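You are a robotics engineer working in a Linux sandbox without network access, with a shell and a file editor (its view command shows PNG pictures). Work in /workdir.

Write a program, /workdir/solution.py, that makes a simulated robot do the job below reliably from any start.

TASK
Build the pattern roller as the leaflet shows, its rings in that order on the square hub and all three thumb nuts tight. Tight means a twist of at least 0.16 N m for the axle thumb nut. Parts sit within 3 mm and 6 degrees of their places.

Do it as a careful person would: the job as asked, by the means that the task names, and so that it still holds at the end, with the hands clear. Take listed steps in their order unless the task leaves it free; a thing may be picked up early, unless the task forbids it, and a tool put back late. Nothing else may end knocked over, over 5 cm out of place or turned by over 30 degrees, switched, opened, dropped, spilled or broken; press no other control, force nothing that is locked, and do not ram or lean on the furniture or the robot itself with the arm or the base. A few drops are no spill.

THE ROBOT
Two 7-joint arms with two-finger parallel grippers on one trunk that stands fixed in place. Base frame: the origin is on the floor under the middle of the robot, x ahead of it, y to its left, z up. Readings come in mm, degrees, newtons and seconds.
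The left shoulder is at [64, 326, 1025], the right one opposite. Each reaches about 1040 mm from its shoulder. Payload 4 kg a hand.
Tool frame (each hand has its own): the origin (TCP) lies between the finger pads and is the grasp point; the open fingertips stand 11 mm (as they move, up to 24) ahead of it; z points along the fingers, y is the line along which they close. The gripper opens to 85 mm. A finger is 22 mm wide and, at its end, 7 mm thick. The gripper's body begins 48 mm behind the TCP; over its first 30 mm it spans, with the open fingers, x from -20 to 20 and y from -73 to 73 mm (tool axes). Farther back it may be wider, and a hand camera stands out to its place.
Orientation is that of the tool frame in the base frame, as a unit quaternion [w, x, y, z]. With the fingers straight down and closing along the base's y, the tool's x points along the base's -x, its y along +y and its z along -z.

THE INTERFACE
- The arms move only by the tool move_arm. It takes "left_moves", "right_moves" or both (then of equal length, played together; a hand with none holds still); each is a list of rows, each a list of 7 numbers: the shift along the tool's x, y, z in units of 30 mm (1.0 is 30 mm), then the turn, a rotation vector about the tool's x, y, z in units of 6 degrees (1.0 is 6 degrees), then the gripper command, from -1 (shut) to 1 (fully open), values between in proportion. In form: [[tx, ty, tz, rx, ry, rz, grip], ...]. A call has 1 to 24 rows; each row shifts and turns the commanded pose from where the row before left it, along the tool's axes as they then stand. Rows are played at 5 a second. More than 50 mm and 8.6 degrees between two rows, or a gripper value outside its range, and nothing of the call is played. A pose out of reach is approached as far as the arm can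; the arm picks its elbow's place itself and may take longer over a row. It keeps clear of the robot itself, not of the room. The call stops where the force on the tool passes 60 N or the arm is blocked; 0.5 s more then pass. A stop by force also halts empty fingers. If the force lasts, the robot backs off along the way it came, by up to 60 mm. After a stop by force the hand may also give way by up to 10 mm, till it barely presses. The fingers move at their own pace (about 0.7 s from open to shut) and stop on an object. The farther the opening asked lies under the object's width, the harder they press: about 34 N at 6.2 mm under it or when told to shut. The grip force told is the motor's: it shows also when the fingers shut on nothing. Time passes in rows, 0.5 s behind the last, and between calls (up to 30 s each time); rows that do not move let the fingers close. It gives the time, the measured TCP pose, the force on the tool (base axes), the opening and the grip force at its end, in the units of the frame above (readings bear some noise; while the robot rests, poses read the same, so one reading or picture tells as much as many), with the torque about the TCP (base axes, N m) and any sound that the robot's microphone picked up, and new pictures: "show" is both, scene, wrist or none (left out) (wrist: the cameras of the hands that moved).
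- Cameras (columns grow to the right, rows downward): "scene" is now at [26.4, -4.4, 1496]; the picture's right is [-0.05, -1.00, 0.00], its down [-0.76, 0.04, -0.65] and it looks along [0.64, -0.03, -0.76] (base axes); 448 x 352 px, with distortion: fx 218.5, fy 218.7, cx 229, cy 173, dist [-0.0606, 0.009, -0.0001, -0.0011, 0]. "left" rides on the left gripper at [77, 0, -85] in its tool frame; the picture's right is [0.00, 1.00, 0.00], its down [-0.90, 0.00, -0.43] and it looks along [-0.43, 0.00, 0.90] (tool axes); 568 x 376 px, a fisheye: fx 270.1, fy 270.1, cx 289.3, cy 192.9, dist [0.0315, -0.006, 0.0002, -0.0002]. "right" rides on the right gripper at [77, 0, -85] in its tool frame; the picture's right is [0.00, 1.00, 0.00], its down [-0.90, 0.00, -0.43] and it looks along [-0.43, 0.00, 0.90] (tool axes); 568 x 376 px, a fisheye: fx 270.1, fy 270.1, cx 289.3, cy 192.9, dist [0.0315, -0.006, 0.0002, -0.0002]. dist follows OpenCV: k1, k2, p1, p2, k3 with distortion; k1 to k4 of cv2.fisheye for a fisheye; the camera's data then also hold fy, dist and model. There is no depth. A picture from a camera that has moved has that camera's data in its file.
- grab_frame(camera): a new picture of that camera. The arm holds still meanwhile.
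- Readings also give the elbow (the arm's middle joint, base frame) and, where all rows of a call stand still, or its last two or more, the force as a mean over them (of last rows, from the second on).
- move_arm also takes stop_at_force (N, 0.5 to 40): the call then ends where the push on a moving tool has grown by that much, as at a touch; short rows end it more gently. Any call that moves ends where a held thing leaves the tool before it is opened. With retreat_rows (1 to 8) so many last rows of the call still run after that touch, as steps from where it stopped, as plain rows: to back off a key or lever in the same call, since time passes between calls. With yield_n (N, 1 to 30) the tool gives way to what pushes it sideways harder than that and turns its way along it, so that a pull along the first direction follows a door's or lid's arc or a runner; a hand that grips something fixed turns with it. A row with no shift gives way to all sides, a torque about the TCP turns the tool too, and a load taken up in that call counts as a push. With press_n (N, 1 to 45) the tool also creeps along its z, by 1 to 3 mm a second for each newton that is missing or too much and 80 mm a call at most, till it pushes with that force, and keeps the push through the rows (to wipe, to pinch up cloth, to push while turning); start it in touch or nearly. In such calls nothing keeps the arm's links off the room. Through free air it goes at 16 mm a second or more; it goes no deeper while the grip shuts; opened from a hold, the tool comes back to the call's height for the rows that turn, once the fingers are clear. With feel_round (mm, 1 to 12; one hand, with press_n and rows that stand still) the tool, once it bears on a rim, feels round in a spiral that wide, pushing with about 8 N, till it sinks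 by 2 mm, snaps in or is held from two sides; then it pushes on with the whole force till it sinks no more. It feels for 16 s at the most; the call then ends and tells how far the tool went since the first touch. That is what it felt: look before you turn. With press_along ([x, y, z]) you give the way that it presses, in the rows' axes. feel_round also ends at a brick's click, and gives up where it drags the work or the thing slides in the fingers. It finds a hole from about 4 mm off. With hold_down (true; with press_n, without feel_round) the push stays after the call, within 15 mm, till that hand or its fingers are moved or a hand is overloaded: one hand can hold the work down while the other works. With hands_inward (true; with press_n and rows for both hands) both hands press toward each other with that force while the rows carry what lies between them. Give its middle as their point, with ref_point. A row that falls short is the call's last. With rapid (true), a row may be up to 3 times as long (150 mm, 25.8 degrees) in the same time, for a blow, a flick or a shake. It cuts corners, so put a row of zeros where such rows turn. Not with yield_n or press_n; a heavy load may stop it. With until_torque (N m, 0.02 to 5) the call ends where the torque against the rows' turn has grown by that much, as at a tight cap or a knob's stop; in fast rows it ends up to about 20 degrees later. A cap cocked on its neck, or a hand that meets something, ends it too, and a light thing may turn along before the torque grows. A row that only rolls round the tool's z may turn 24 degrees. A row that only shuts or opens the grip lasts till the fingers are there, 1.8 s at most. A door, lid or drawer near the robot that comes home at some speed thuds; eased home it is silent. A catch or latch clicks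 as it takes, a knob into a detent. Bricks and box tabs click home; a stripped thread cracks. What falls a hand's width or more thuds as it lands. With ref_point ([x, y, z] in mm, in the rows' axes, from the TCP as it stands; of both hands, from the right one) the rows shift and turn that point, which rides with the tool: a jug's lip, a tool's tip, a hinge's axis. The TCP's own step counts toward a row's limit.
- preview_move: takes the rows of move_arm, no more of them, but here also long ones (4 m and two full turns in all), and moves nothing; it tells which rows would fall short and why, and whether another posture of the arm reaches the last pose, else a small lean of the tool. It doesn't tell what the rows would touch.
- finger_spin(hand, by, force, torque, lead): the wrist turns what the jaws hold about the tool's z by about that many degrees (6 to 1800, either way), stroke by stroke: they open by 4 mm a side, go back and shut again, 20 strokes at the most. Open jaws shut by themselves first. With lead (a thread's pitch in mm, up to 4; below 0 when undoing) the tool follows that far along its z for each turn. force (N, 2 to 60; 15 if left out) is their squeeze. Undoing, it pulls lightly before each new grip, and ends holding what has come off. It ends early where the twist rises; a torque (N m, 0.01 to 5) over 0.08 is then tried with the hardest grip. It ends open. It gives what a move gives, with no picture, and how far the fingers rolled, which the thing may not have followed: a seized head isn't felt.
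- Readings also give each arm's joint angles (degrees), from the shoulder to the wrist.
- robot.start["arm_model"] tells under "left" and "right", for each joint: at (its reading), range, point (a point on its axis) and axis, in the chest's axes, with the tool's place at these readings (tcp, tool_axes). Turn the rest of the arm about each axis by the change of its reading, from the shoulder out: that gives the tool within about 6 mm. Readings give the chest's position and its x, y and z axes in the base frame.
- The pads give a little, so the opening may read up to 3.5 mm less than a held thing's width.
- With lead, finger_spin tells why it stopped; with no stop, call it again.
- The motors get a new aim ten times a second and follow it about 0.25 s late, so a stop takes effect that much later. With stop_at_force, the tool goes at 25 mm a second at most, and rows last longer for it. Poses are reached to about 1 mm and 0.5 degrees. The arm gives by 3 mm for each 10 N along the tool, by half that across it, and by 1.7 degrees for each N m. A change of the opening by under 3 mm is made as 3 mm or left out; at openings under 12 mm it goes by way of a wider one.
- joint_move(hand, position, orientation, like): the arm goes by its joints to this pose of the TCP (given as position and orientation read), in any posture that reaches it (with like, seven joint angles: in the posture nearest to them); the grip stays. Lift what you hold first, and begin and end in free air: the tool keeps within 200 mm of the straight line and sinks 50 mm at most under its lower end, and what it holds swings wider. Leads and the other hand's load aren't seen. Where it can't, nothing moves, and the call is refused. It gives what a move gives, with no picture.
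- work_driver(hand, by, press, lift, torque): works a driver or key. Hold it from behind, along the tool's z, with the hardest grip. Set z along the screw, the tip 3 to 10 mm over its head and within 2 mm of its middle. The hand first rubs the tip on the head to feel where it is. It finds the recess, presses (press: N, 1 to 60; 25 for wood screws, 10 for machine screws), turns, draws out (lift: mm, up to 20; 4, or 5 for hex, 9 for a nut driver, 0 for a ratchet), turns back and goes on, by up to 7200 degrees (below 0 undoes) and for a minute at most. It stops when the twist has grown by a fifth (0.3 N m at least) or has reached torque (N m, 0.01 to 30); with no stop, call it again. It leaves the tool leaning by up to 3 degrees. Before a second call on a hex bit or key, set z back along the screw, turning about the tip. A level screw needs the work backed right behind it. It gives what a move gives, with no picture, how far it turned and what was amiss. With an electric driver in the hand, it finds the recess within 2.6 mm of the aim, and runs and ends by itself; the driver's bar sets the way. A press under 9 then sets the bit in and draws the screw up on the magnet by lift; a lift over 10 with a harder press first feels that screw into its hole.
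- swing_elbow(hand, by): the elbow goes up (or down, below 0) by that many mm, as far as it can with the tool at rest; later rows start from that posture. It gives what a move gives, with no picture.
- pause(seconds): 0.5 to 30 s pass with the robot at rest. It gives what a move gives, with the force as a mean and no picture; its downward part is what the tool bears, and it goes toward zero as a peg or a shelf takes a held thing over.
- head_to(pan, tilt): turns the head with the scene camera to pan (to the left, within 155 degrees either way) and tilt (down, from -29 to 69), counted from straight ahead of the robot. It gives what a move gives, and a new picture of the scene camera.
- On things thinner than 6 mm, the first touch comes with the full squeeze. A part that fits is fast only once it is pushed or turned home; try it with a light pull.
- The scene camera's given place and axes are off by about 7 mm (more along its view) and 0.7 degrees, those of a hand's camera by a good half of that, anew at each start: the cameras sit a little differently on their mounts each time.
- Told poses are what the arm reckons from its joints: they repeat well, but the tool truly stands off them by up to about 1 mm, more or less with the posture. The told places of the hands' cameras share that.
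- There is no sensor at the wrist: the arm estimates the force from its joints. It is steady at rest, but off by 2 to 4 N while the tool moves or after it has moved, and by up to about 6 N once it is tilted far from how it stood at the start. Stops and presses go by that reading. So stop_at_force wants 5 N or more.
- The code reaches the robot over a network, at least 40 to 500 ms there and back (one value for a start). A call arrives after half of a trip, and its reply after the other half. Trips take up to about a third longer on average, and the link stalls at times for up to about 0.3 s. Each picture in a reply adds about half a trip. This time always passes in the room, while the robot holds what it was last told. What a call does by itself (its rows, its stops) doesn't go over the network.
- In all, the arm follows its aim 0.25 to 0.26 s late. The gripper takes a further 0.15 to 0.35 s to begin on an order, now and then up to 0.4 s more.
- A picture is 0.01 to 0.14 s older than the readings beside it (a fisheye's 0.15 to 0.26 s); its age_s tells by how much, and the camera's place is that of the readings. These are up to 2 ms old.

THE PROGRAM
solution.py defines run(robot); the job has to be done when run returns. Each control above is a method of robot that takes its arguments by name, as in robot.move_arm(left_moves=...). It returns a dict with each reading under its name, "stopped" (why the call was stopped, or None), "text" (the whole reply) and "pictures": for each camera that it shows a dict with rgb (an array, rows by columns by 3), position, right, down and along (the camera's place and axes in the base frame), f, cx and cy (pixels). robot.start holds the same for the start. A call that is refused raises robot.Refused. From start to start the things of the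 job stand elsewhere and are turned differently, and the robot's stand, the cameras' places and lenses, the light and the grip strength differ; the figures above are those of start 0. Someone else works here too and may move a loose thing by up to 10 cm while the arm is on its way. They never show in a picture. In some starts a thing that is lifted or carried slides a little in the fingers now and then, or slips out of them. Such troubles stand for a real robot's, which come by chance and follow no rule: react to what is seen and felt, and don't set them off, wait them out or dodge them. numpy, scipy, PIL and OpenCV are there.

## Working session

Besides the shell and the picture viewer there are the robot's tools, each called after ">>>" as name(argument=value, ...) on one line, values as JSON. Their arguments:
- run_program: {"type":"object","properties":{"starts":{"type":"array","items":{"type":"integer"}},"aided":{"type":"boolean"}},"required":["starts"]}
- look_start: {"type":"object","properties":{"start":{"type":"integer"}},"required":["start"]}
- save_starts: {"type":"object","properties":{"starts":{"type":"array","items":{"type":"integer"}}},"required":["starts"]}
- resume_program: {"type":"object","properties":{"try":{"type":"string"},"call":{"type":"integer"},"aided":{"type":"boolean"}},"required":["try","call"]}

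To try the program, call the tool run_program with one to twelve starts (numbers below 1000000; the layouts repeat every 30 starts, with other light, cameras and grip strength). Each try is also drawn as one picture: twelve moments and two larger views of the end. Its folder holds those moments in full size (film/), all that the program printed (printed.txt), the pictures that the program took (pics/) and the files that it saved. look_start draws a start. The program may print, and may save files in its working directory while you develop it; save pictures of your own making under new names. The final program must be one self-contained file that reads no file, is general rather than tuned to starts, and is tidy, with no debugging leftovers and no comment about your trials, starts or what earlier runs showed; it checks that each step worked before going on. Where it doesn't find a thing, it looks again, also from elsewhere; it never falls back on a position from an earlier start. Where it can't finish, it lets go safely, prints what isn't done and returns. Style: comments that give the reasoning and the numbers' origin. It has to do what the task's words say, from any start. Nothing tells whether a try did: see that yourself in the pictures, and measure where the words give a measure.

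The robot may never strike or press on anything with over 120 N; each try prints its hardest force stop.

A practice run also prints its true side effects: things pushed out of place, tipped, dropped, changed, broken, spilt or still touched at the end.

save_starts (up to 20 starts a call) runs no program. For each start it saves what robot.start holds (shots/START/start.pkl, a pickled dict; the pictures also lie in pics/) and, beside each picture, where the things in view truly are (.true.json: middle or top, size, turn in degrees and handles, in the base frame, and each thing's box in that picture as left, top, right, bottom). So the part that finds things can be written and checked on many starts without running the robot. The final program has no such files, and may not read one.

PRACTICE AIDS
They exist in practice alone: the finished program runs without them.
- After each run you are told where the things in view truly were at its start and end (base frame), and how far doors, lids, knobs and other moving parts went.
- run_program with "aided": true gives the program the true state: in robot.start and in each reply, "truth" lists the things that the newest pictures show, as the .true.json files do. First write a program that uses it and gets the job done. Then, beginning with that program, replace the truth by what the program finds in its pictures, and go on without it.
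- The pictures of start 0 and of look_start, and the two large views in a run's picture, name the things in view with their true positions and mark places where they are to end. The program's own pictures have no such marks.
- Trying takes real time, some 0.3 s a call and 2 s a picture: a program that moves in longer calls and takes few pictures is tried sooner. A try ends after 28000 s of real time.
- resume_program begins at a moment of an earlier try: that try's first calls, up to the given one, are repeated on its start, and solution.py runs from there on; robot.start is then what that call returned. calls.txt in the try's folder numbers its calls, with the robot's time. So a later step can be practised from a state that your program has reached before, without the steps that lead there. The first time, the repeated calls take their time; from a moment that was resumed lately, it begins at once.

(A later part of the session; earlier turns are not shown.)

```bash
cd /workdir && ls && wc -l src/*.py
```

```text
a.txt
b.txt
ba.py
ba2.py
ba3.py
brd.py
cal.py
chk.py
cols.py
cup.py
dev.py
dims.py
dims2.py
dims3.py
drift.py
e1.py
e10.py
e11.py
e2.py
e3.py
e4.py
e5.py
e6.py
e7.py
e8.py
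e9.py
ed.py
fnd.py
h2.py
handv.py
hard.py
leaf.py
lib.py
masks.py
mk.sh
mont.py
mos.py
mp.py
nd.py
nutm.py
nz.py
o1.txt
o2.txt
pads.py
pics
pl.py
res.py
runs
rv.py
sheet.py
shots
solution.py
src
src_bak1
src_bak2
start0
surv.py
tro.sh
up.py
v
zoom.py
    12 src/00_head.py
   214 src/10_geom.py
    84 src/15_parts.py
    33 src/17_hand.py
   189 src/20_cam.py
   113 src/22_calib.py
    48 src/24_boards.py
   240 src/26_find.py
   198 src/30_arm.py
    70 src/32_bench.py
   156 src/34_grips.py
    40 src/36_steps.py
   291 src/40_job.py
   272 src/42_build.py
    88 src/base0.py
    37 src/dev_tail.py
    14 src/t1.py
     6 src/t10.py
    18 src/t11.py
    39 src/t2.py
    39 src/t3.py
    27 src/t4.py
    60 src/t5.py
    22 src/t6.py
    12 src/t7.py
    13 src/t8.py
     2 src/t9.py
    37 src/tb.py
    26 src/tn.py
    15 src/tr.py
  2415 total
```

```bash
cd /workdir && cat src/00_head.py src/10_geom.py src/15_parts.py src/17_hand.py
```

```text
import re
from contextlib import suppress
from functools import cached_property, lru_cache, partial
from itertools import product

import numpy as np
import cv2
from scipy.spatial.transform import Rotation


class Trouble(Exception):
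    """A step did not work out; the text tells how."""


# ---------------------------------------------------------------- poses (4 x 4, mm and degrees)

EX, EY, EZ = np.eye(3)


def turn(vector):
    """Rotation matrix of a rotation vector in degrees."""
    return cv2.Rodrigues(np.radians(np.asarray(vector, float)))[0]


def turn_vector(R):
    return np.degrees(Rotation.from_matrix(R).as_rotvec())


def pose(p=(0, 0, 0), R=np.eye(3)):
    T = np.eye(4)
    T[:3, :3], T[:3, 3] = R, p
    return T


def inv(T):
    return pose(-T[:3, 3] @ T[:3, :3], T[:3, :3].T)


def apply(T, points):
    return np.asarray(points, float) @ T[:3, :3].T + T[:3, 3]


def shift(x=0.0, y=0.0, z=0.0):
    return pose((x, y, z))


def spin(degrees, axis=EZ):
    return pose(R=turn(degrees * axis))


def norm(v):
    return float(np.linalg.norm(v))


def unit(v):
    return np.asarray(v, float) / (norm(v) + 1e-12)


def wrap(angle, period=360.0):
    return (angle + period / 2) % period - period / 2


def heading(v):
    return float(np.degrees(np.arctan2(v[1], v[0])))


def angle_between(a, b):
    return float(np.degrees(np.arccos(np.clip(unit(a) @ unit(b), -1, 1))))


def tip_onto(a, b):
    """The smallest rotation that takes direction a to direction b."""
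    axis = np.cross(a, b)
    if norm(axis) < 1e-9:
        axis = np.cross(a, EX if abs(a[0]) < 0.9 else EY)
    return turn(unit(axis) * angle_between(a, b))


def about(point, R):
    """The motion that turns things by R about a point."""
    return pose(point - R @ point, R)


# ---------------------------------------------------------------- shapes

def circle(radius, x=0.0, y=0.0, sides=40):
    a = np.arange(sides) * 2 * np.pi / sides
    return np.c_[x + radius * np.cos(a), y + radius * np.sin(a)]


def rectangle(x0, x1, y0, y1):
    return np.array([[x0, y0], [x1, y0], [x1, y1], [x0, y1]], float)


def square(side, x=0.0, y=0.0):
    return rectangle(x - side / 2, x + side / 2, y - side / 2, y + side / 2)


class Solid:
    """A convex body between a lower and an upper outline (anticlockwise), or a hole of that form."""

    def __init__(self, outline, z0, z1, upper=None, place=np.eye(4), hole=False):
        upper = outline if upper is None else upper
        self.form, self.place, n = (outline, z0, z1, upper), place, len(outline)
        self.lo = apply(place, np.c_[outline, np.full(n, z0)])
        self.hi = apply(place, np.c_[upper, np.full(n, z1)])
        self.hole = hole
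        sides = np.cross(np.roll(self.lo, -1, 0) - self.lo, self.hi - self.lo)
        sides /= np.linalg.norm(sides, axis=1, keepdims=True)
        self.normals = np.vstack([sides, -place[:3, 2], place[:3, 2]])
        self.offsets = np.sum(self.normals * np.vstack([self.lo, self.lo[0], self.hi[0]]), 1)
        self.corners = np.vstack([self.lo, self.hi])
        self.middle = self.corners.mean(0)

    def moved(self, motion):
        return Solid(*self.form, motion @ self.place)

    @cached_property
    def skin(self):
        """Points all over the surface, in cells of 5 mm: too close for a finger to fit between them."""
        def filled(a, b):
            return np.linspace(a, b, int(np.linalg.norm(b - a, axis=-1).max() / 4) + 2)
        rims = np.array([self.lo, self.hi])
        lo, hi = filled(rims, np.roll(rims, -1, 1)).swapaxes(0, 1).reshape(2, -1, 3)
        points = np.vstack([self.lo, self.hi] + [filled(a, b).reshape(-1, 3) for a, b in
                                                 ((lo, hi), (lo, lo.mean(0)), (hi, hi.mean(0)))])
        return points[np.unique(np.floor(points / 5), axis=0, return_index=True)[1]]

    def edges(self):
        """Each edge as start, end and the normals of the two faces that meet in it."""
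        n = len(self.lo)
        for i in range(n):
            j = (i + 1) % n
            side = self.normals[i]
            if self.hole:
                yield self.lo[i], self.lo[j], self.normals[n], self.normals[n]
                yield self.hi[i], self.hi[j], self.normals[n + 1], self.normals[n + 1]
            else:
                yield self.lo[i], self.lo[j], self.normals[n], side
                yield self.hi[i], self.hi[j], self.normals[n + 1], side
                yield self.lo[j], self.hi[j], side, self.normals[j]

    def distance(self, points):
        """Signed distance to the surface; near corners it errs on the small, safe side."""
        return (points @ self.normals.T - self.offsets).max(-1)

    def hides(self, eye, points, margin):
        """Which points this body, grown by the margin, covers as seen from the eye."""
        room = self.offsets + margin - self.normals @ eye
        rate = (points - eye) @ self.normals.T
        t = room / np.where(np.abs(rate) < 1e-9, 1e-9, rate)
        enter = np.where(rate <= -1e-9, t, 0.0).max(1)
        leave = np.where(rate > -1e-9, t, 1.0).min(1)
        return enter < np.minimum(leave, 1.0)

    def passes(self, eye, points, margin):
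        """Which points the eye sees clean through this hole, narrowed by the margin."""
        through = np.full(len(points), margin > 0)
        for normal, offset in zip(self.normals[-2:], self.offsets[-2:]):
            t = (offset - normal @ eye) / ((points - eye) @ normal + 1e-9)
            through &= ((eye + t[:, None] * (points - eye)) @ self.normals[:-2].T < self.offsets[:-2] - margin).all(1)
        return through


class Shape:
    """Solids and holes, with points along all edges that a picture could show."""

    def __init__(self, *solids, spacing=1.2):
        self.solids, self.holes = [s for s in solids if not s.hole], [s for s in solids if s.hole]
        rows = []
        for number, solid in enumerate(solids):
            for a, b, n1, n2 in solid.edges():
                count = max(1, int(norm(b - a) / spacing))
                for t in (np.arange(count) + 0.5) / count:
                    rows.append(np.r_[a + t * (b - a), unit(b - a), n1, n2, solid.hole, number])
        rows = np.array(rows).reshape(-1, 14)
        # Edges that touch or lie inside another solid are not on the surface's outline.
        for number, solid in enumerate(solids):
            if not solid.hole:
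                buried = solid.distance(rows[:, :3] + 0.3 * (rows[:, 6:9] + rows[:, 9:12])) < -0.05
                rows = rows[~buried | (rows[:, 13] == number) | (rows[:, 12] > 0)]
        self.points, self.tangents, self.n1, self.n2 = np.split(rows[:, :12], 4, axis=1)
        self.on_hole, self.owner = rows[:, 12] > 0, rows[:, 13].astype(int)
        self.crease = self.on_hole | (np.sum(self.n1 * self.n2, 1) < 0.7)
        self.corners = np.vstack([solid.corners for solid in self.solids])
        self.known = {}
        self.middle = (self.corners.min(0) + self.corners.max(0)) / 2
        self.radius = np.linalg.norm(self.corners - self.middle, axis=1).max()

    @cached_property
    def skin(self):
        return np.vstack([solid.skin for solid in self.solids])

    @cached_property
    def core(self):
        """Points well within the material, where a picture has the part's own colour."""
        points = np.vstack([s.middle + 0.8 * (s.skin - s.middle) for s in self.solids])
        for hole in self.holes:
            points = points[hole.distance(points) > 1]
        return points[::max(1, len(points) // 80)]

    def distance(self, points):
        return np.min([s.distance(points) for s in self.solids], 0)

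    def hides(self, eye, points, margin):
        hidden = np.zeros(len(points), bool)
        for solid in self.solids:
            hidden |= solid.hides(eye, points, margin)
        for hole in self.holes:
            hidden &= ~hole.passes(eye, points, margin)
        return hidden

    def seen(self, eye):
        """Numbers of the edge points that show from the eye: outlines and creases, unless covered."""
        view = eye - self.points
        front1, front2 = np.sum(view * self.n1, 1) > 0, np.sum(view * self.n2, 1) > 0
        index = np.flatnonzero((front1 != front2) | (front1 & self.crease))
        return index[~self.hides(eye, self.points[index], -0.25)]

    def seen_from(self, eye):
        """Some 50 of the points that show, for a rough search; eyes within about 10 degrees share one answer."""
        key = tuple(np.round(unit(eye - self.middle) * 5))
            index = self.seen(self.middle + 300 * unit(key))
            self.known[key] = index[::max(1, len(index) // 50)]


# ---------------------------------------------------------------- the kit

TABLE, BOARD = 740.0, 748.0
BOARD_SIZE = np.array([280.0, 260.0])
TIE, RING_AXLE, FOAM_AXLE = (0.0, 0.0), (65.0, 29.0), (65.0, -29.0)
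POSTS = (TIE, RING_AXLE, FOAM_AXLE)


def rod(radius, z0, z1, x=0.0, y=0.0, upper=None, **options):
    sides = 40 if radius > 10 else 20
    top = None if upper is None else circle(upper, x, y, sides)
    return Solid(circle(radius, x, y, sides), z0, z1, top, **options)


def base_outline():
    round_all = np.vstack([circle(23.9, *post) for post in POSTS]).astype(np.float32)
    return cv2.convexHull(round_all, clockwise=False)[:, 0].astype(float)


ALONG_HANDLE = pose((0, 0, 15), turn(90 * EY))
SHAPES = {
    "board": Shape(Solid(square(1) * BOARD_SIZE, 0, BOARD - TABLE), spacing=6),
    "frame": Shape(Solid(base_outline(), 0, 5), Solid(square(11.6), 5, 102), rod(4.9, 5, 104, *RING_AXLE),
                   rod(4.9, 5, 104, *FOAM_AXLE), *[rod(3.95, 102, 126.5, *post) for post in POSTS]),
    "sleeve": Shape(rod(13, 0, 35), rod(8.6, 0, 35, hole=True)),
    "bush": Shape(rod(14, 0, 8), rod(8.9, 8, 21), rod(5.2, 0, 21, hole=True)),
    "hub": Shape(rod(19, 0, 4), Solid(square(20), 4, 100), rod(5.3, 0, 100, hole=True)),
    "leaf": Shape(rod(28.5, 0, 24), Solid(square(20.6), 0, 24, hole=True)),
    "flower": Shape(rod(28.5, 0, 28), Solid(square(20.6), 0, 28, hole=True)),
    "spacer": Shape(rod(22, 0, 8), Solid(square(20.6), 0, 8, hole=True)),
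    "foam": Shape(rod(24, 0, 3.5, upper=27.5), rod(27.5, 3.5, 80.5), rod(27.5, 80.5, 84, upper=24),
                  rod(9.1, 0, 84, hole=True)),
    "handle": Shape(Solid(square(26), 0, 30), Solid(square(12.6), 0, 30, hole=True),
                    rod(4, 13, 33, place=ALONG_HANDLE), rod(11, 33, 45, upper=14.5, place=ALONG_HANDLE),
                    rod(14.5, 45, 108, place=ALONG_HANDLE), rod(14.5, 108, 118, upper=10.5, place=ALONG_HANDLE)),
    "plate": Shape(Solid(rectangle(51, 79, -44, 44), 0, 6), Solid(rectangle(-14, 51, -14, 14), 0, 6),
                   *[rod(4.7, 0, 6, *post, hole=True) for post in POSTS]),
    "nut": Shape(rod(9, 0, 4.5), rod(13.6, 4.5, 14), rod(4.05, 0, 14, hole=True)),
}
# What is fixed on the left and the right board: two pegs and a cup; two pegs and two rails.
FIXTURES = (Shape(rod(7.5, 8, 21, 96, 88.5), rod(4.5, 8, 21, 100, 5), rod(12.5, 8, 23, -95, -85)),
            Shape(rod(7.2, 8, 21, -40, 95), rod(7.2, 8, 21, -40, 30), Solid(rectangle(25, 37, 34, 86), 8, 16),
                  Solid(rectangle(96, 108, 7, 113), 8, 16)))


class Kind:
    """What is known of one kind of part. Its own z is the axis of its bore, with z = 0 at its foot.

    tints: the ranges of its colour against the table's, see tints().
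    tilts: how far its axis may be from upright where it lies; about 90 is on its side.
    fold: how many turns about the axis look alike (0 for round). flips: it is the same upside down.
    """

    def __init__(self, name, count, tints, tilts, fold=0, flips=True, shape=None):
        self.name, self.count, self.tilts, self.fold, self.flips = name, count, tilts, fold, flips
        self.low, self.high = np.array(tints, float).T
        self.shape = shape or SHAPES[name]
        self.height = self.shape.corners[:, 2].max()


ANY, GREY = (-3, 3), ((-0.1, 0.2), (-0.14, 0.14))
KINDS = {kind.name: kind for kind in (
    Kind("frame", 1, ((0.35, 3), (-0.45, 0.08), ANY), (0,), 1, False),
    Kind("foam", 1, ((-0.02, 0.29), (-1.2, -0.16), (-0.3, 3)), (0, 14, 90)),
    Kind("leaf", 2, ((-3, -0.22), (-3, -0.15), ANY), (0, 15, 90), 4),
    Kind("flower", 1, ((0.4, 3), (0.04, 3), ANY), (0, 15, 90), 4),
    Kind("sleeve", 2, ((-3, 0.0), (0.12, 3), ANY), (0, 22, 90)),
    Kind("plate", 1, ((0.35, 3), (-0.45, 0.08), ANY), (0,), 1),
    Kind("handle", 1, ((0.28, 0.8), (-1.5, -0.33), ANY), (0, 90), 1),
    Kind("nut", 3, ((0.05, 0.55), (-3, -0.28), ANY), (0, 25, 47, 90, 160), 0, False),
    Kind("spacer", 2, (*GREY, (-3, -0.15)), (0, 18), 4),
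    Kind("bush", 2, (*GREY, (0.08, 3)), (0, 27, 111, 180), 0, False),
    Kind("hub", 1, (*GREY, ANY), (0, 95), 4, False))}


@lru_cache(None)
def squeezed_foam(gap):
    """The foam between fingers that close along its x: it turns oval over all its length."""
    narrow, shape = [gap / 55, 1], SHAPES["foam"]
    solids = [Solid(s.form[0] * narrow, *s.form[1:3], s.form[3] * narrow, hole=s.hole)
              for s in shape.solids + shape.holes]
    return Kind("foam", 1, (ANY,) * 3, (0,), shape=Shape(*solids))


# ---------------------------------------------------------------- the hand

CAMERA = pose((77, 0, -85), np.array([[0, 1, 0], [-0.90259, 0, -0.43051], [-0.43051, 0, 0.90259]]).T)
WRIST = 309.5


def tip_ahead(gap):
    """How far the fingertips stand ahead of the TCP: they swing on links of 57.5 mm (11 mm open, 24 shut)."""
    return np.sqrt(57.5 ** 2 - (gap / 2 - 5.7) ** 2) - 33.0


def leaning(azimuth, lean):
    """Tool axes with the fingers leaning out from straight down toward the azimuth, camera on top."""
    return turn(azimuth * EZ) @ turn(-lean * EY) @ np.diag([1.0, -1.0, -1.0])


@lru_cache(None)
def hand_solids(gap):
    """The hand in the tool frame: two pads first, then the fingers' links, then all behind the palm."""
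    half, tip = gap / 2, tip_ahead(gap)
    links = [(11, tip - 37.5, (half, half + 7.5), tip, (half, half + 7.5)),
             (11, tip - 37.5, (half + 3, half + 18), tip - 8, (half + 3, half + 12)),
             (13.5, tip - 58, (half + 1, half + 32), tip - 34, (half + 1, half + 23)),
             (19.5, -80, (6, 20), tip - 40, (half + 1, half + 13)),
             (14, -92, (25, 71 - 0.15 * half), tip - 52, (half + 15, half + 33))]
    solids = [Solid(rectangle(-x, x, *back), z0, z1, rectangle(-x, x, *front), spin(side))
              for x, z0, back, z1, front in links for side in (0, 180)]
    palm = Solid(rectangle(-22, 22, -38, 38), -90, -50, rectangle(-16, 16, -24, 24))
    return solids + [palm, Solid(circle(39, sides=12), -140, -88), Solid(circle(46, sides=12), -340, -140),
                     Solid(rectangle(-58, -30, -21, 21), -123, -83), Solid(square(30), -29, 0, place=CAMERA),
                     Solid(rectangle(30, 72, -46, 46), -165, -140)]
```

```bash
cd /workdir && cat src/20_cam.py src/22_calib.py src/24_boards.py
```

```text
# ---------------------------------------------------------------- hand cameras

class View:
    """One fisheye picture with the camera's pose (x right, y down, z along).

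    told is the pose as the robot reckons it; mount is how the camera really sits off that.
    """

    def __init__(self, picture, gap, mount):
        self.rgb = np.asarray(picture["rgb"], np.float32)
        self.f = np.array([picture["f"], picture.get("fy", picture["f"])], float)
        self.centre = np.array([picture["cx"], picture["cy"]], float)
        self.dist = np.asarray(picture["dist"], float)
        u, _, v = np.linalg.svd(np.array([picture["right"], picture["down"], picture["along"]], float).T)
        self.told = pose(picture["position"], u @ v)
        self.smooth = cv2.GaussianBlur(self.rgb, (0, 0), 0.7)
        self.gap = gap
        self.remount(mount)

    def place(self, camera):
        self.pose, self.eye, self.back = camera, camera[:3, 3], inv(camera)

    def remount(self, mount):
        """Sets the camera's pose, and marks the pixels that are inside the lens's circle and beside the fingers."""
        self.place(self.told @ mount)
        free = np.zeros(self.rgb.shape[:2], np.uint8)
        cv2.circle(free, tuple(int(c) for c in self.centre), int(1.06 * self.f[0]), 1, -1)
        for solid in hand_solids(round(self.gap))[:11]:
            outline = self.pixels_of(apply(inv(CAMERA @ mount), solid.skin))
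            cv2.fillConvexPoly(free, cv2.convexHull(np.round(outline).astype(np.int32)), 0)
        free[:3] = free[-3:] = free[:, :3] = free[:, -3:] = 0
        self.free = cv2.erode(free, np.ones((3, 3), np.uint8)) > 0

    def stretch(self, angle):
        return 1 + np.polyval(np.r_[self.dist[3::-1], 0.0], angle * angle)

    def pixels_of(self, local):
        r = np.hypot(local[..., 0], local[..., 1]) + 1e-9
        angle = np.arctan2(r, local[..., 2])
        return self.centre + self.f * local[..., :2] * (angle * self.stretch(angle) / r)[..., None]

    def pixels(self, points):
        return self.pixels_of(apply(self.back, points))

    def rays(self, pixels):
        xy = (np.asarray(pixels, float) - self.centre) / self.f
        r = np.hypot(xy[..., 0], xy[..., 1]) + 1e-9
        angle = r
        for _ in range(6):
            angle = r / self.stretch(angle)
        local = np.concatenate([xy * (np.sin(angle) / r)[..., None], np.cos(angle)[..., None]], -1)
        return local @ self.pose[:3, :3].T

    def on_level(self, pixels, z):
        rays = self.rays(pixels)
        return self.eye + rays * ((z - self.eye[2]) / np.minimum(rays[..., 2:], -1e-3))

    @cached_property
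    def edge_maps(self):
        """For eight directions across an edge: how clearly one runs there, from 0 to 1."""
        dx, dy = (cv2.Sobel(self.smooth, -1, a, 1 - a, scale=1 / 8) for a in (1, 0))
        change = [np.linalg.norm(np.cos(a) * dx + np.sin(a) * dy, axis=2) for a in np.arange(8) * np.pi / 8]
        # Grain gives about 1.5 grey levels a pixel.
        clear = [np.maximum(change[k] - change[k - 4] - 1.5, 0) for k in range(8)]
        return np.array([cv2.GaussianBlur(c / (c + 4), (0, 0), 1.6) for c in clear], np.float32)

    def coloured(self, kind):
        tint = tints(self.smooth, self.white)
        return np.all((tint > kind.low) & (tint < kind.high), -1).astype(np.float32)

    def shows(self, pixels):
        return self.free.take(self.cells(pixels))

    def cells(self, pixels):
        rows, columns = self.free.shape
        return (np.clip(pixels[..., 1] + 0.5, 0, rows - 1).astype(int) * columns
                + np.clip(pixels[..., 0] + 0.5, 0, columns - 1).astype(int))


def sample(image, pixels):
    grid = np.asarray(pixels, np.float32).reshape(len(pixels), -1, 2)
    values = cv2.remap(image, grid, None, cv2.INTER_LINEAR, borderMode=cv2.BORDER_REPLICATE)
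    return values.reshape(pixels.shape[:-1] + image.shape[2:])


def edge_points(view, shape, relative, covers=()):
    """The shape's visible edge points, their pixels and their normals in the picture.

    relative is the shape's pose in the camera's frame; covers are (shape, pose) pairs, likewise.
    """
    index = shape.seen(inv(relative)[:3, 3])
    local = apply(relative, shape.points[index])
    pixels = view.pixels_of(local)
    along = view.pixels_of(local + 0.1 * shape.tangents[index] @ relative[:3, :3].T) - pixels
    length = np.linalg.norm(along, axis=1)
    # Edges that run nearly along the line of sight have no usable direction.
    keep = view.shows(pixels) & (length * np.linalg.norm(local, axis=1) > 0.03 * view.f[0])
    for other, place in covers:
        back = inv(place)
        keep &= ~other.hides(back[:3, 3], apply(back, local), 1.0)
    normals = along[keep][:, ::-1] * [1, -1] / length[keep, None]
    return index[keep], pixels[keep], normals


def edge_profile(view, pixels, normals, reach):
    """Colour change per pixel across each edge, at half-pixel steps within the reach."""
    steps = np.arange(-2 * round(reach) - 2, 2 * round(reach) + 3) * 0.5
    along = normals[:, ::-1] * [1, -1]
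    line = pixels[:, None] + steps[:, None] * normals[:, None]
    colour = sum(sample(view.smooth, line + k * along[:, None]) for k in (-1, 0, 1)) / 3
    return steps[1:-1], np.linalg.norm(colour[:, 2:] - colour[:, :-2], axis=2)


def find_edges(view, pixels, normals, reach):
    """Offset and strength of the most likely picture edge across each model edge point."""
    steps, change = edge_profile(view, pixels, normals, reach)
    middle = change[:, 1:-1]
    peak = (middle >= change[:, :-2]) & (middle > change[:, 2:])
    merit = peak * np.sqrt(middle) * np.exp(-0.5 * (steps[1:-1] / (0.7 * reach)) ** 2)
    best = merit.argmax(1) + 1
    rows = np.arange(len(best))
    a, b, c = change[rows, best - 1], change[rows, best], change[rows, best + 1]
    offset = steps[best] + 0.25 * np.clip((a - c) / np.minimum(a - 2 * b + c, -1e-6), -1, 1)
    return offset, np.where(merit.max(1) > 0, b, 0.0)


def fit_edges(layout, spread, reaches=(6, 4, 3, 2, 2), start=None):
    """Gauss-Newton fit of parameters x so that model edges lie on picture edges.

    layout(x) lists (view, shape, pose in the camera's frame, covers); spread is each parameter's
    prior standard deviation about zero. Returns x and its covariance.
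    """
    spread = np.asarray(spread, float)
    x = np.zeros(len(spread)) if start is None else np.array(start, float)
    information = np.diag(spread ** -2.0)
    for reach in reaches:
        now = layout(x)
        nudged = [layout(x + 0.01 * e) for e in np.eye(len(x))]
        slopes, offsets, weights = [], [], []
        for k, (view, shape, relative, covers) in enumerate(now):
            index, pixels, normals = edge_points(view, shape, relative, covers)
            if len(index) < 4:
                continue
            offset, strength = find_edges(view, pixels, normals, reach)
            moved = view.pixels_of(np.array([apply(n[k][2], n[k][1].points[index]) for n in nudged]))
            slopes.append(np.sum((moved - pixels) * normals, 2).T / 0.01)
            offsets.append(offset)
            # Grain alone gives changes of 2 to 3 grey levels a pixel; real edges count fully from 15.
            weights.append(np.clip((strength - 3) / 12, 0, 1))
        if not slopes:
            break
        J, r, w = np.vstack(slopes), np.concatenate(offsets), np.concatenate(weights)
        step = np.zeros(len(x))
        for width in np.geomspace(0.6 * reach, 0.2 * reach, 5):
            robust = w / (1 + ((r - J @ step) / width) ** 2) ** 2
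            information = (J.T * robust) @ J + np.diag(spread ** -2.0)
            step = np.linalg.solve(information, J.T @ (robust * r) - x / spread ** 2)
        x = x + step
    return x, np.linalg.inv(information)


def nudge(x):
    """A small motion: three shifts and a rotation vector."""
    return pose(x[:3], turn(x[3:6]))


def fit_pose(views, shape, rough, spread, covers=(), reaches=(6, 4, 3, 2, 2), axes=None):
    """The shape's pose that suits the pictures' edges, near the rough one.

    spread tells how far it may be off: along three axes (mm) and round them (degrees). These are
    the axes of the given pose, or else the base's through the shape's middle.
    """
    axes = pose(apply(rough, shape.middle)) if axes is None else axes
    free = np.flatnonzero(spread)

    def moved(x):
        change = np.zeros(6)
        change[free] = x
        return axes @ nudge(change) @ inv(axes) @ rough

    hidden = [[(other, view.back @ place) for other, place in covers] for view in views]

    def layout(x):
        place = moved(x)
        return [(view, shape, view.back @ place, cover) for view, cover in zip(views, hidden)]

    return moved(fit_edges(layout, np.array(spread, float)[free], reaches)[0])


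# ---------------------------------------------------------------- the table from above

# Maps of the table have one cell a millimetre: rows go along x and columns along y, from this corner.
MAP_CORNER, MAP_SIZE = np.array([430.0, -720.0]), (600, 1440)


def map_cells(points):
    cells = np.clip(np.round(points[..., :2] - MAP_CORNER), 0, np.array(MAP_SIZE) - 1).astype(int)
    return cells[..., 0], cells[..., 1]


def lookup(table_map, points):
    return table_map[map_cells(points)]


def from_above(view, z):
    """The picture laid out on the level z, and where it has something to show."""
    x, y = np.meshgrid(*(c + 4 * np.arange(n // 4) + 1.5 for c, n in zip(MAP_CORNER, MAP_SIZE)), indexing="ij")
    points = np.dstack([x, y, np.full(x.shape, z)])
    pixels = view.pixels(points)
    # Beyond 520 mm a pixel covers more than 2 x 4 mm of the table.
    valid = view.shows(pixels) & (np.linalg.norm(points - view.eye, axis=2) < 520)
    pixels = cv2.resize(pixels.astype(np.float32), MAP_SIZE[::-1])
    valid = cv2.resize(valid.astype(np.float32), MAP_SIZE[::-1]) > 0.99
    return cv2.remap(view.rgb, pixels, None, cv2.INTER_CUBIC).clip(0, 255), valid


def tints(rgb, reference=(0.0, 0.0, 0.0)):
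    """Logarithms of red over green, blue over green and green: shade and exposure change only the last."""
    r, g, b = np.moveaxis(np.log(rgb + 8.0), -1, 0)
    return np.stack([r - g, b - g, g], -1) - np.asarray(reference, np.float32)


def table_tint(views):
    """The table's grey-green as this camera gives it: the commonest nearly grey colour on the table's level."""
    seen = np.vstack([tints(rgb[::4, ::4][valid[::4, ::4]]) for rgb, valid in (from_above(v, TABLE) for v in views)])
    tint = np.array([-0.06, -0.04, 5.1])
    for width in (0.14, 0.1, 0.07, 0.05):
        tint = np.median(seen[np.all(np.abs(seen - tint) < [width, width, 0.7], 1)], 0)
    return tint


def disc(diameter):
    return cv2.getStructuringElement(cv2.MORPH_ELLIPSE, (diameter, diameter))


def track_stains(views):
    """Follows paint stains on the table from picture to picture: rows of stain, picture, column and row."""
    maps = []
    for view in views:
        rgb, valid = from_above(view, TABLE)
        tint = tints(cv2.GaussianBlur(rgb, (0, 0), 0.8), view.white)
        bare = np.all(np.abs(tint) < [0.07, 0.07, 0.35], -1).astype(np.uint8)
        bare = cv2.erode(cv2.morphologyEx(bare, cv2.MORPH_CLOSE, disc(13)) & valid, disc(27), borderValue=0)
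        maps.append((tint[..., 2] - cv2.GaussianBlur(tint[..., 2], (0, 0), 6), bare))
    rows, stain = [], 0
    for detail, bare in maps:
        bare[:30] = bare[-30:] = bare[:, :30] = bare[:, -30:] = 0
    for detail, bare in maps:
        corners = cv2.goodFeaturesToTrack(detail, 40, 0.01, 14, mask=bare, blockSize=9)
        for x, y in [] if corners is None else corners[:, 0].astype(int):
            found = []
            for number, (other, valid) in enumerate(maps):
                match = cv2.matchTemplate(other[y - 22:y + 23, x - 22:x + 23], detail[y - 10:y + 11, x - 10:x + 11],
                                          cv2.TM_CCOEFF_NORMED)
                _, best, _, (a, b) = cv2.minMaxLoc(match)
                if valid[y, x] and best > 0.88 and 0 < a < 24 and 0 < b < 24:
                    fine = [0.5 * (m[0] - m[2]) / min(m[0] - 2 * m[1] + m[2], -1e-6)
                            for m in (match[b - 1:b + 2, a], match[b, a - 1:a + 2])]
                    place = MAP_CORNER + [y + b - 12, x + a - 12] + fine
                    found.append([stain, number, *views[number].pixels(np.r_[place, TABLE])])
            if len(found) >= 3:
                rows, stain = rows + found, stain + 1
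    return np.array(rows).reshape(-1, 4)


def calibrate(views):
    """Finds how the camera sits on its mount: it must put each stain on one spot of the table in all pictures.

    The mount is off by some millimetres and tenths of a degree. Each told pose adds an error of its
    own (0.3 mm, 0.04 degrees), which is estimated along with it so that it does not bend the result.
    """
    spread = np.r_[3, 3, 6, 0.6, 0.6, 0.6, np.tile([0.3, 0.3, 0.3, 0.04, 0.04, 0.04], len(views))]
    x = np.zeros(len(spread))
    for _ in range(2):
        rows = track_stains(views)
        stain, number = rows[:, :2].astype(int).T
        places, slopes = np.zeros((len(rows), 2)), np.zeros((len(rows), 2, len(x)))
        for k, view in enumerate(views):
            pixels, here, spots = rows[number == k, 2:], view.pose, []
            for change in np.vstack([np.zeros(6), 0.01 * np.eye(6)]):
                view.place(here @ nudge(change))
                spots.append(view.on_level(pixels, TABLE)[:, :2])
            view.place(here)
            places[number == k] = spots[0]
            slope = np.stack(spots[1:], -1) / 0.01 - spots[0][..., None] / 0.01
            slopes[number == k, :, :6] = slopes[number == k, :, 6 * k + 6:6 * k + 12] = slope
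        step, together = np.zeros(len(x)), stain[:, None] == stain
        weight = np.ones(len(rows))
        for width in (3, 1.5, 0.8, 0.5, 0.4, 0.4):
            centring = np.eye(len(rows)) - together * weight / (together @ weight)[:, None]
            r, J = centring @ places, np.tensordot(centring, slopes, 1)
            # Matches are good to about 0.25 mm.
            weighted = J * weight[:, None, None] / 0.25 ** 2
            information = np.einsum("nia,nib->ab", weighted, J) + np.diag(spread ** -2.0)
            step = -np.linalg.solve(information, np.einsum("nia,ni->a", weighted, r) + x / spread ** 2)
            weight = 1e-6 + 1 / (1 + np.sum((r + J @ step) ** 2, 1) / width ** 2) ** 2
        x = x + step
        for k, view in enumerate(views):
            view.remount(nudge(x[:6] + x[6 * k + 6:6 * k + 12]))
    return nudge(x[:6])


def share_map(views, z, test):
    """In cells of 4 mm on the level z: the share of the pictures whose tint there passes the test."""
    passed, count = np.zeros((2, *MAP_SIZE), np.float32)
    for view in views:
        rgb, valid = from_above(view, z)
        passed += valid & test(*np.moveaxis(tints(rgb, view.white), -1, 0))
        count += valid
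    return cv2.resize(passed / np.maximum(count, 1), None, fx=0.25, fy=0.25, interpolation=cv2.INTER_AREA)


def best_outline(shares, outside, region):
    """Pose and score of an outline that has the colour just within it and not just outside.

    outside(points) is the distance from the outline; region(x, y) tells where its origin may be.
    """
    cells = np.dstack(np.meshgrid(np.arange(-240, 241, 4.0), np.arange(-240, 241, 4.0), indexing="ij"))
    x, y = np.meshgrid(*(c + 4 * np.arange(n) + 1.5 for c, n in zip(MAP_CORNER, shares.shape)), indexing="ij")
    found = []
    for yaw in range(-24, 25, 2):
        distance = outside(cells @ turn(yaw * EZ)[:2, :2])
        within, without = (distance < 0) & (distance > -40), (distance > 0) & (distance < 16)
        score = region(x, y) * cv2.filter2D(shares, -1, within / within.sum() - without / without.sum(),
                                            borderType=cv2.BORDER_CONSTANT)
        best = score.argmax()
        found.append((pose([x.flat[best], y.flat[best], TABLE], turn(yaw * EZ)), score.flat[best]))
    return max(found, key=lambda entry: entry[1])


def find_boards(views):
    """Poses of the two tan boards, the left one first."""
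    tan = share_map(views, BOARD, lambda red, blue, _: (red - blue > 0.27) & (red > 0.1) & (blue < -0.14))
    boards = []
    for side in (1, -1):
        rough, score = best_outline(tan, lambda p: (np.abs(p) - BOARD_SIZE / 2).max(-1), lambda x, y: y * side > 0)
        if score < 0.3:
            raise Trouble("a board wasn't found")
        boards.append(fit_pose(views, SHAPES["board"], rough, (5, 5, 0, 0, 0, 3)))
    return boards


def find_leaflet(views, boards):
    """The middle of the leaflet's foot, which stands behind the boards and hides the table from there on."""
    covered = share_map(views, TABLE, lambda red, blue, light: (light > 0.2) | (np.hypot(red, blue) > 0.13))
    middle = (boards[0][:3, 3] + boards[1][:3, 3]) / 2
    return best_outline(covered, lambda p: np.where(p[..., 0] > 40, np.inf, np.maximum(-p[..., 0], np.abs(p[..., 1]) - 205)),
                        lambda x, y: (x > middle[0] + 170) & (np.abs(y - middle[1]) < 300))[0]
```

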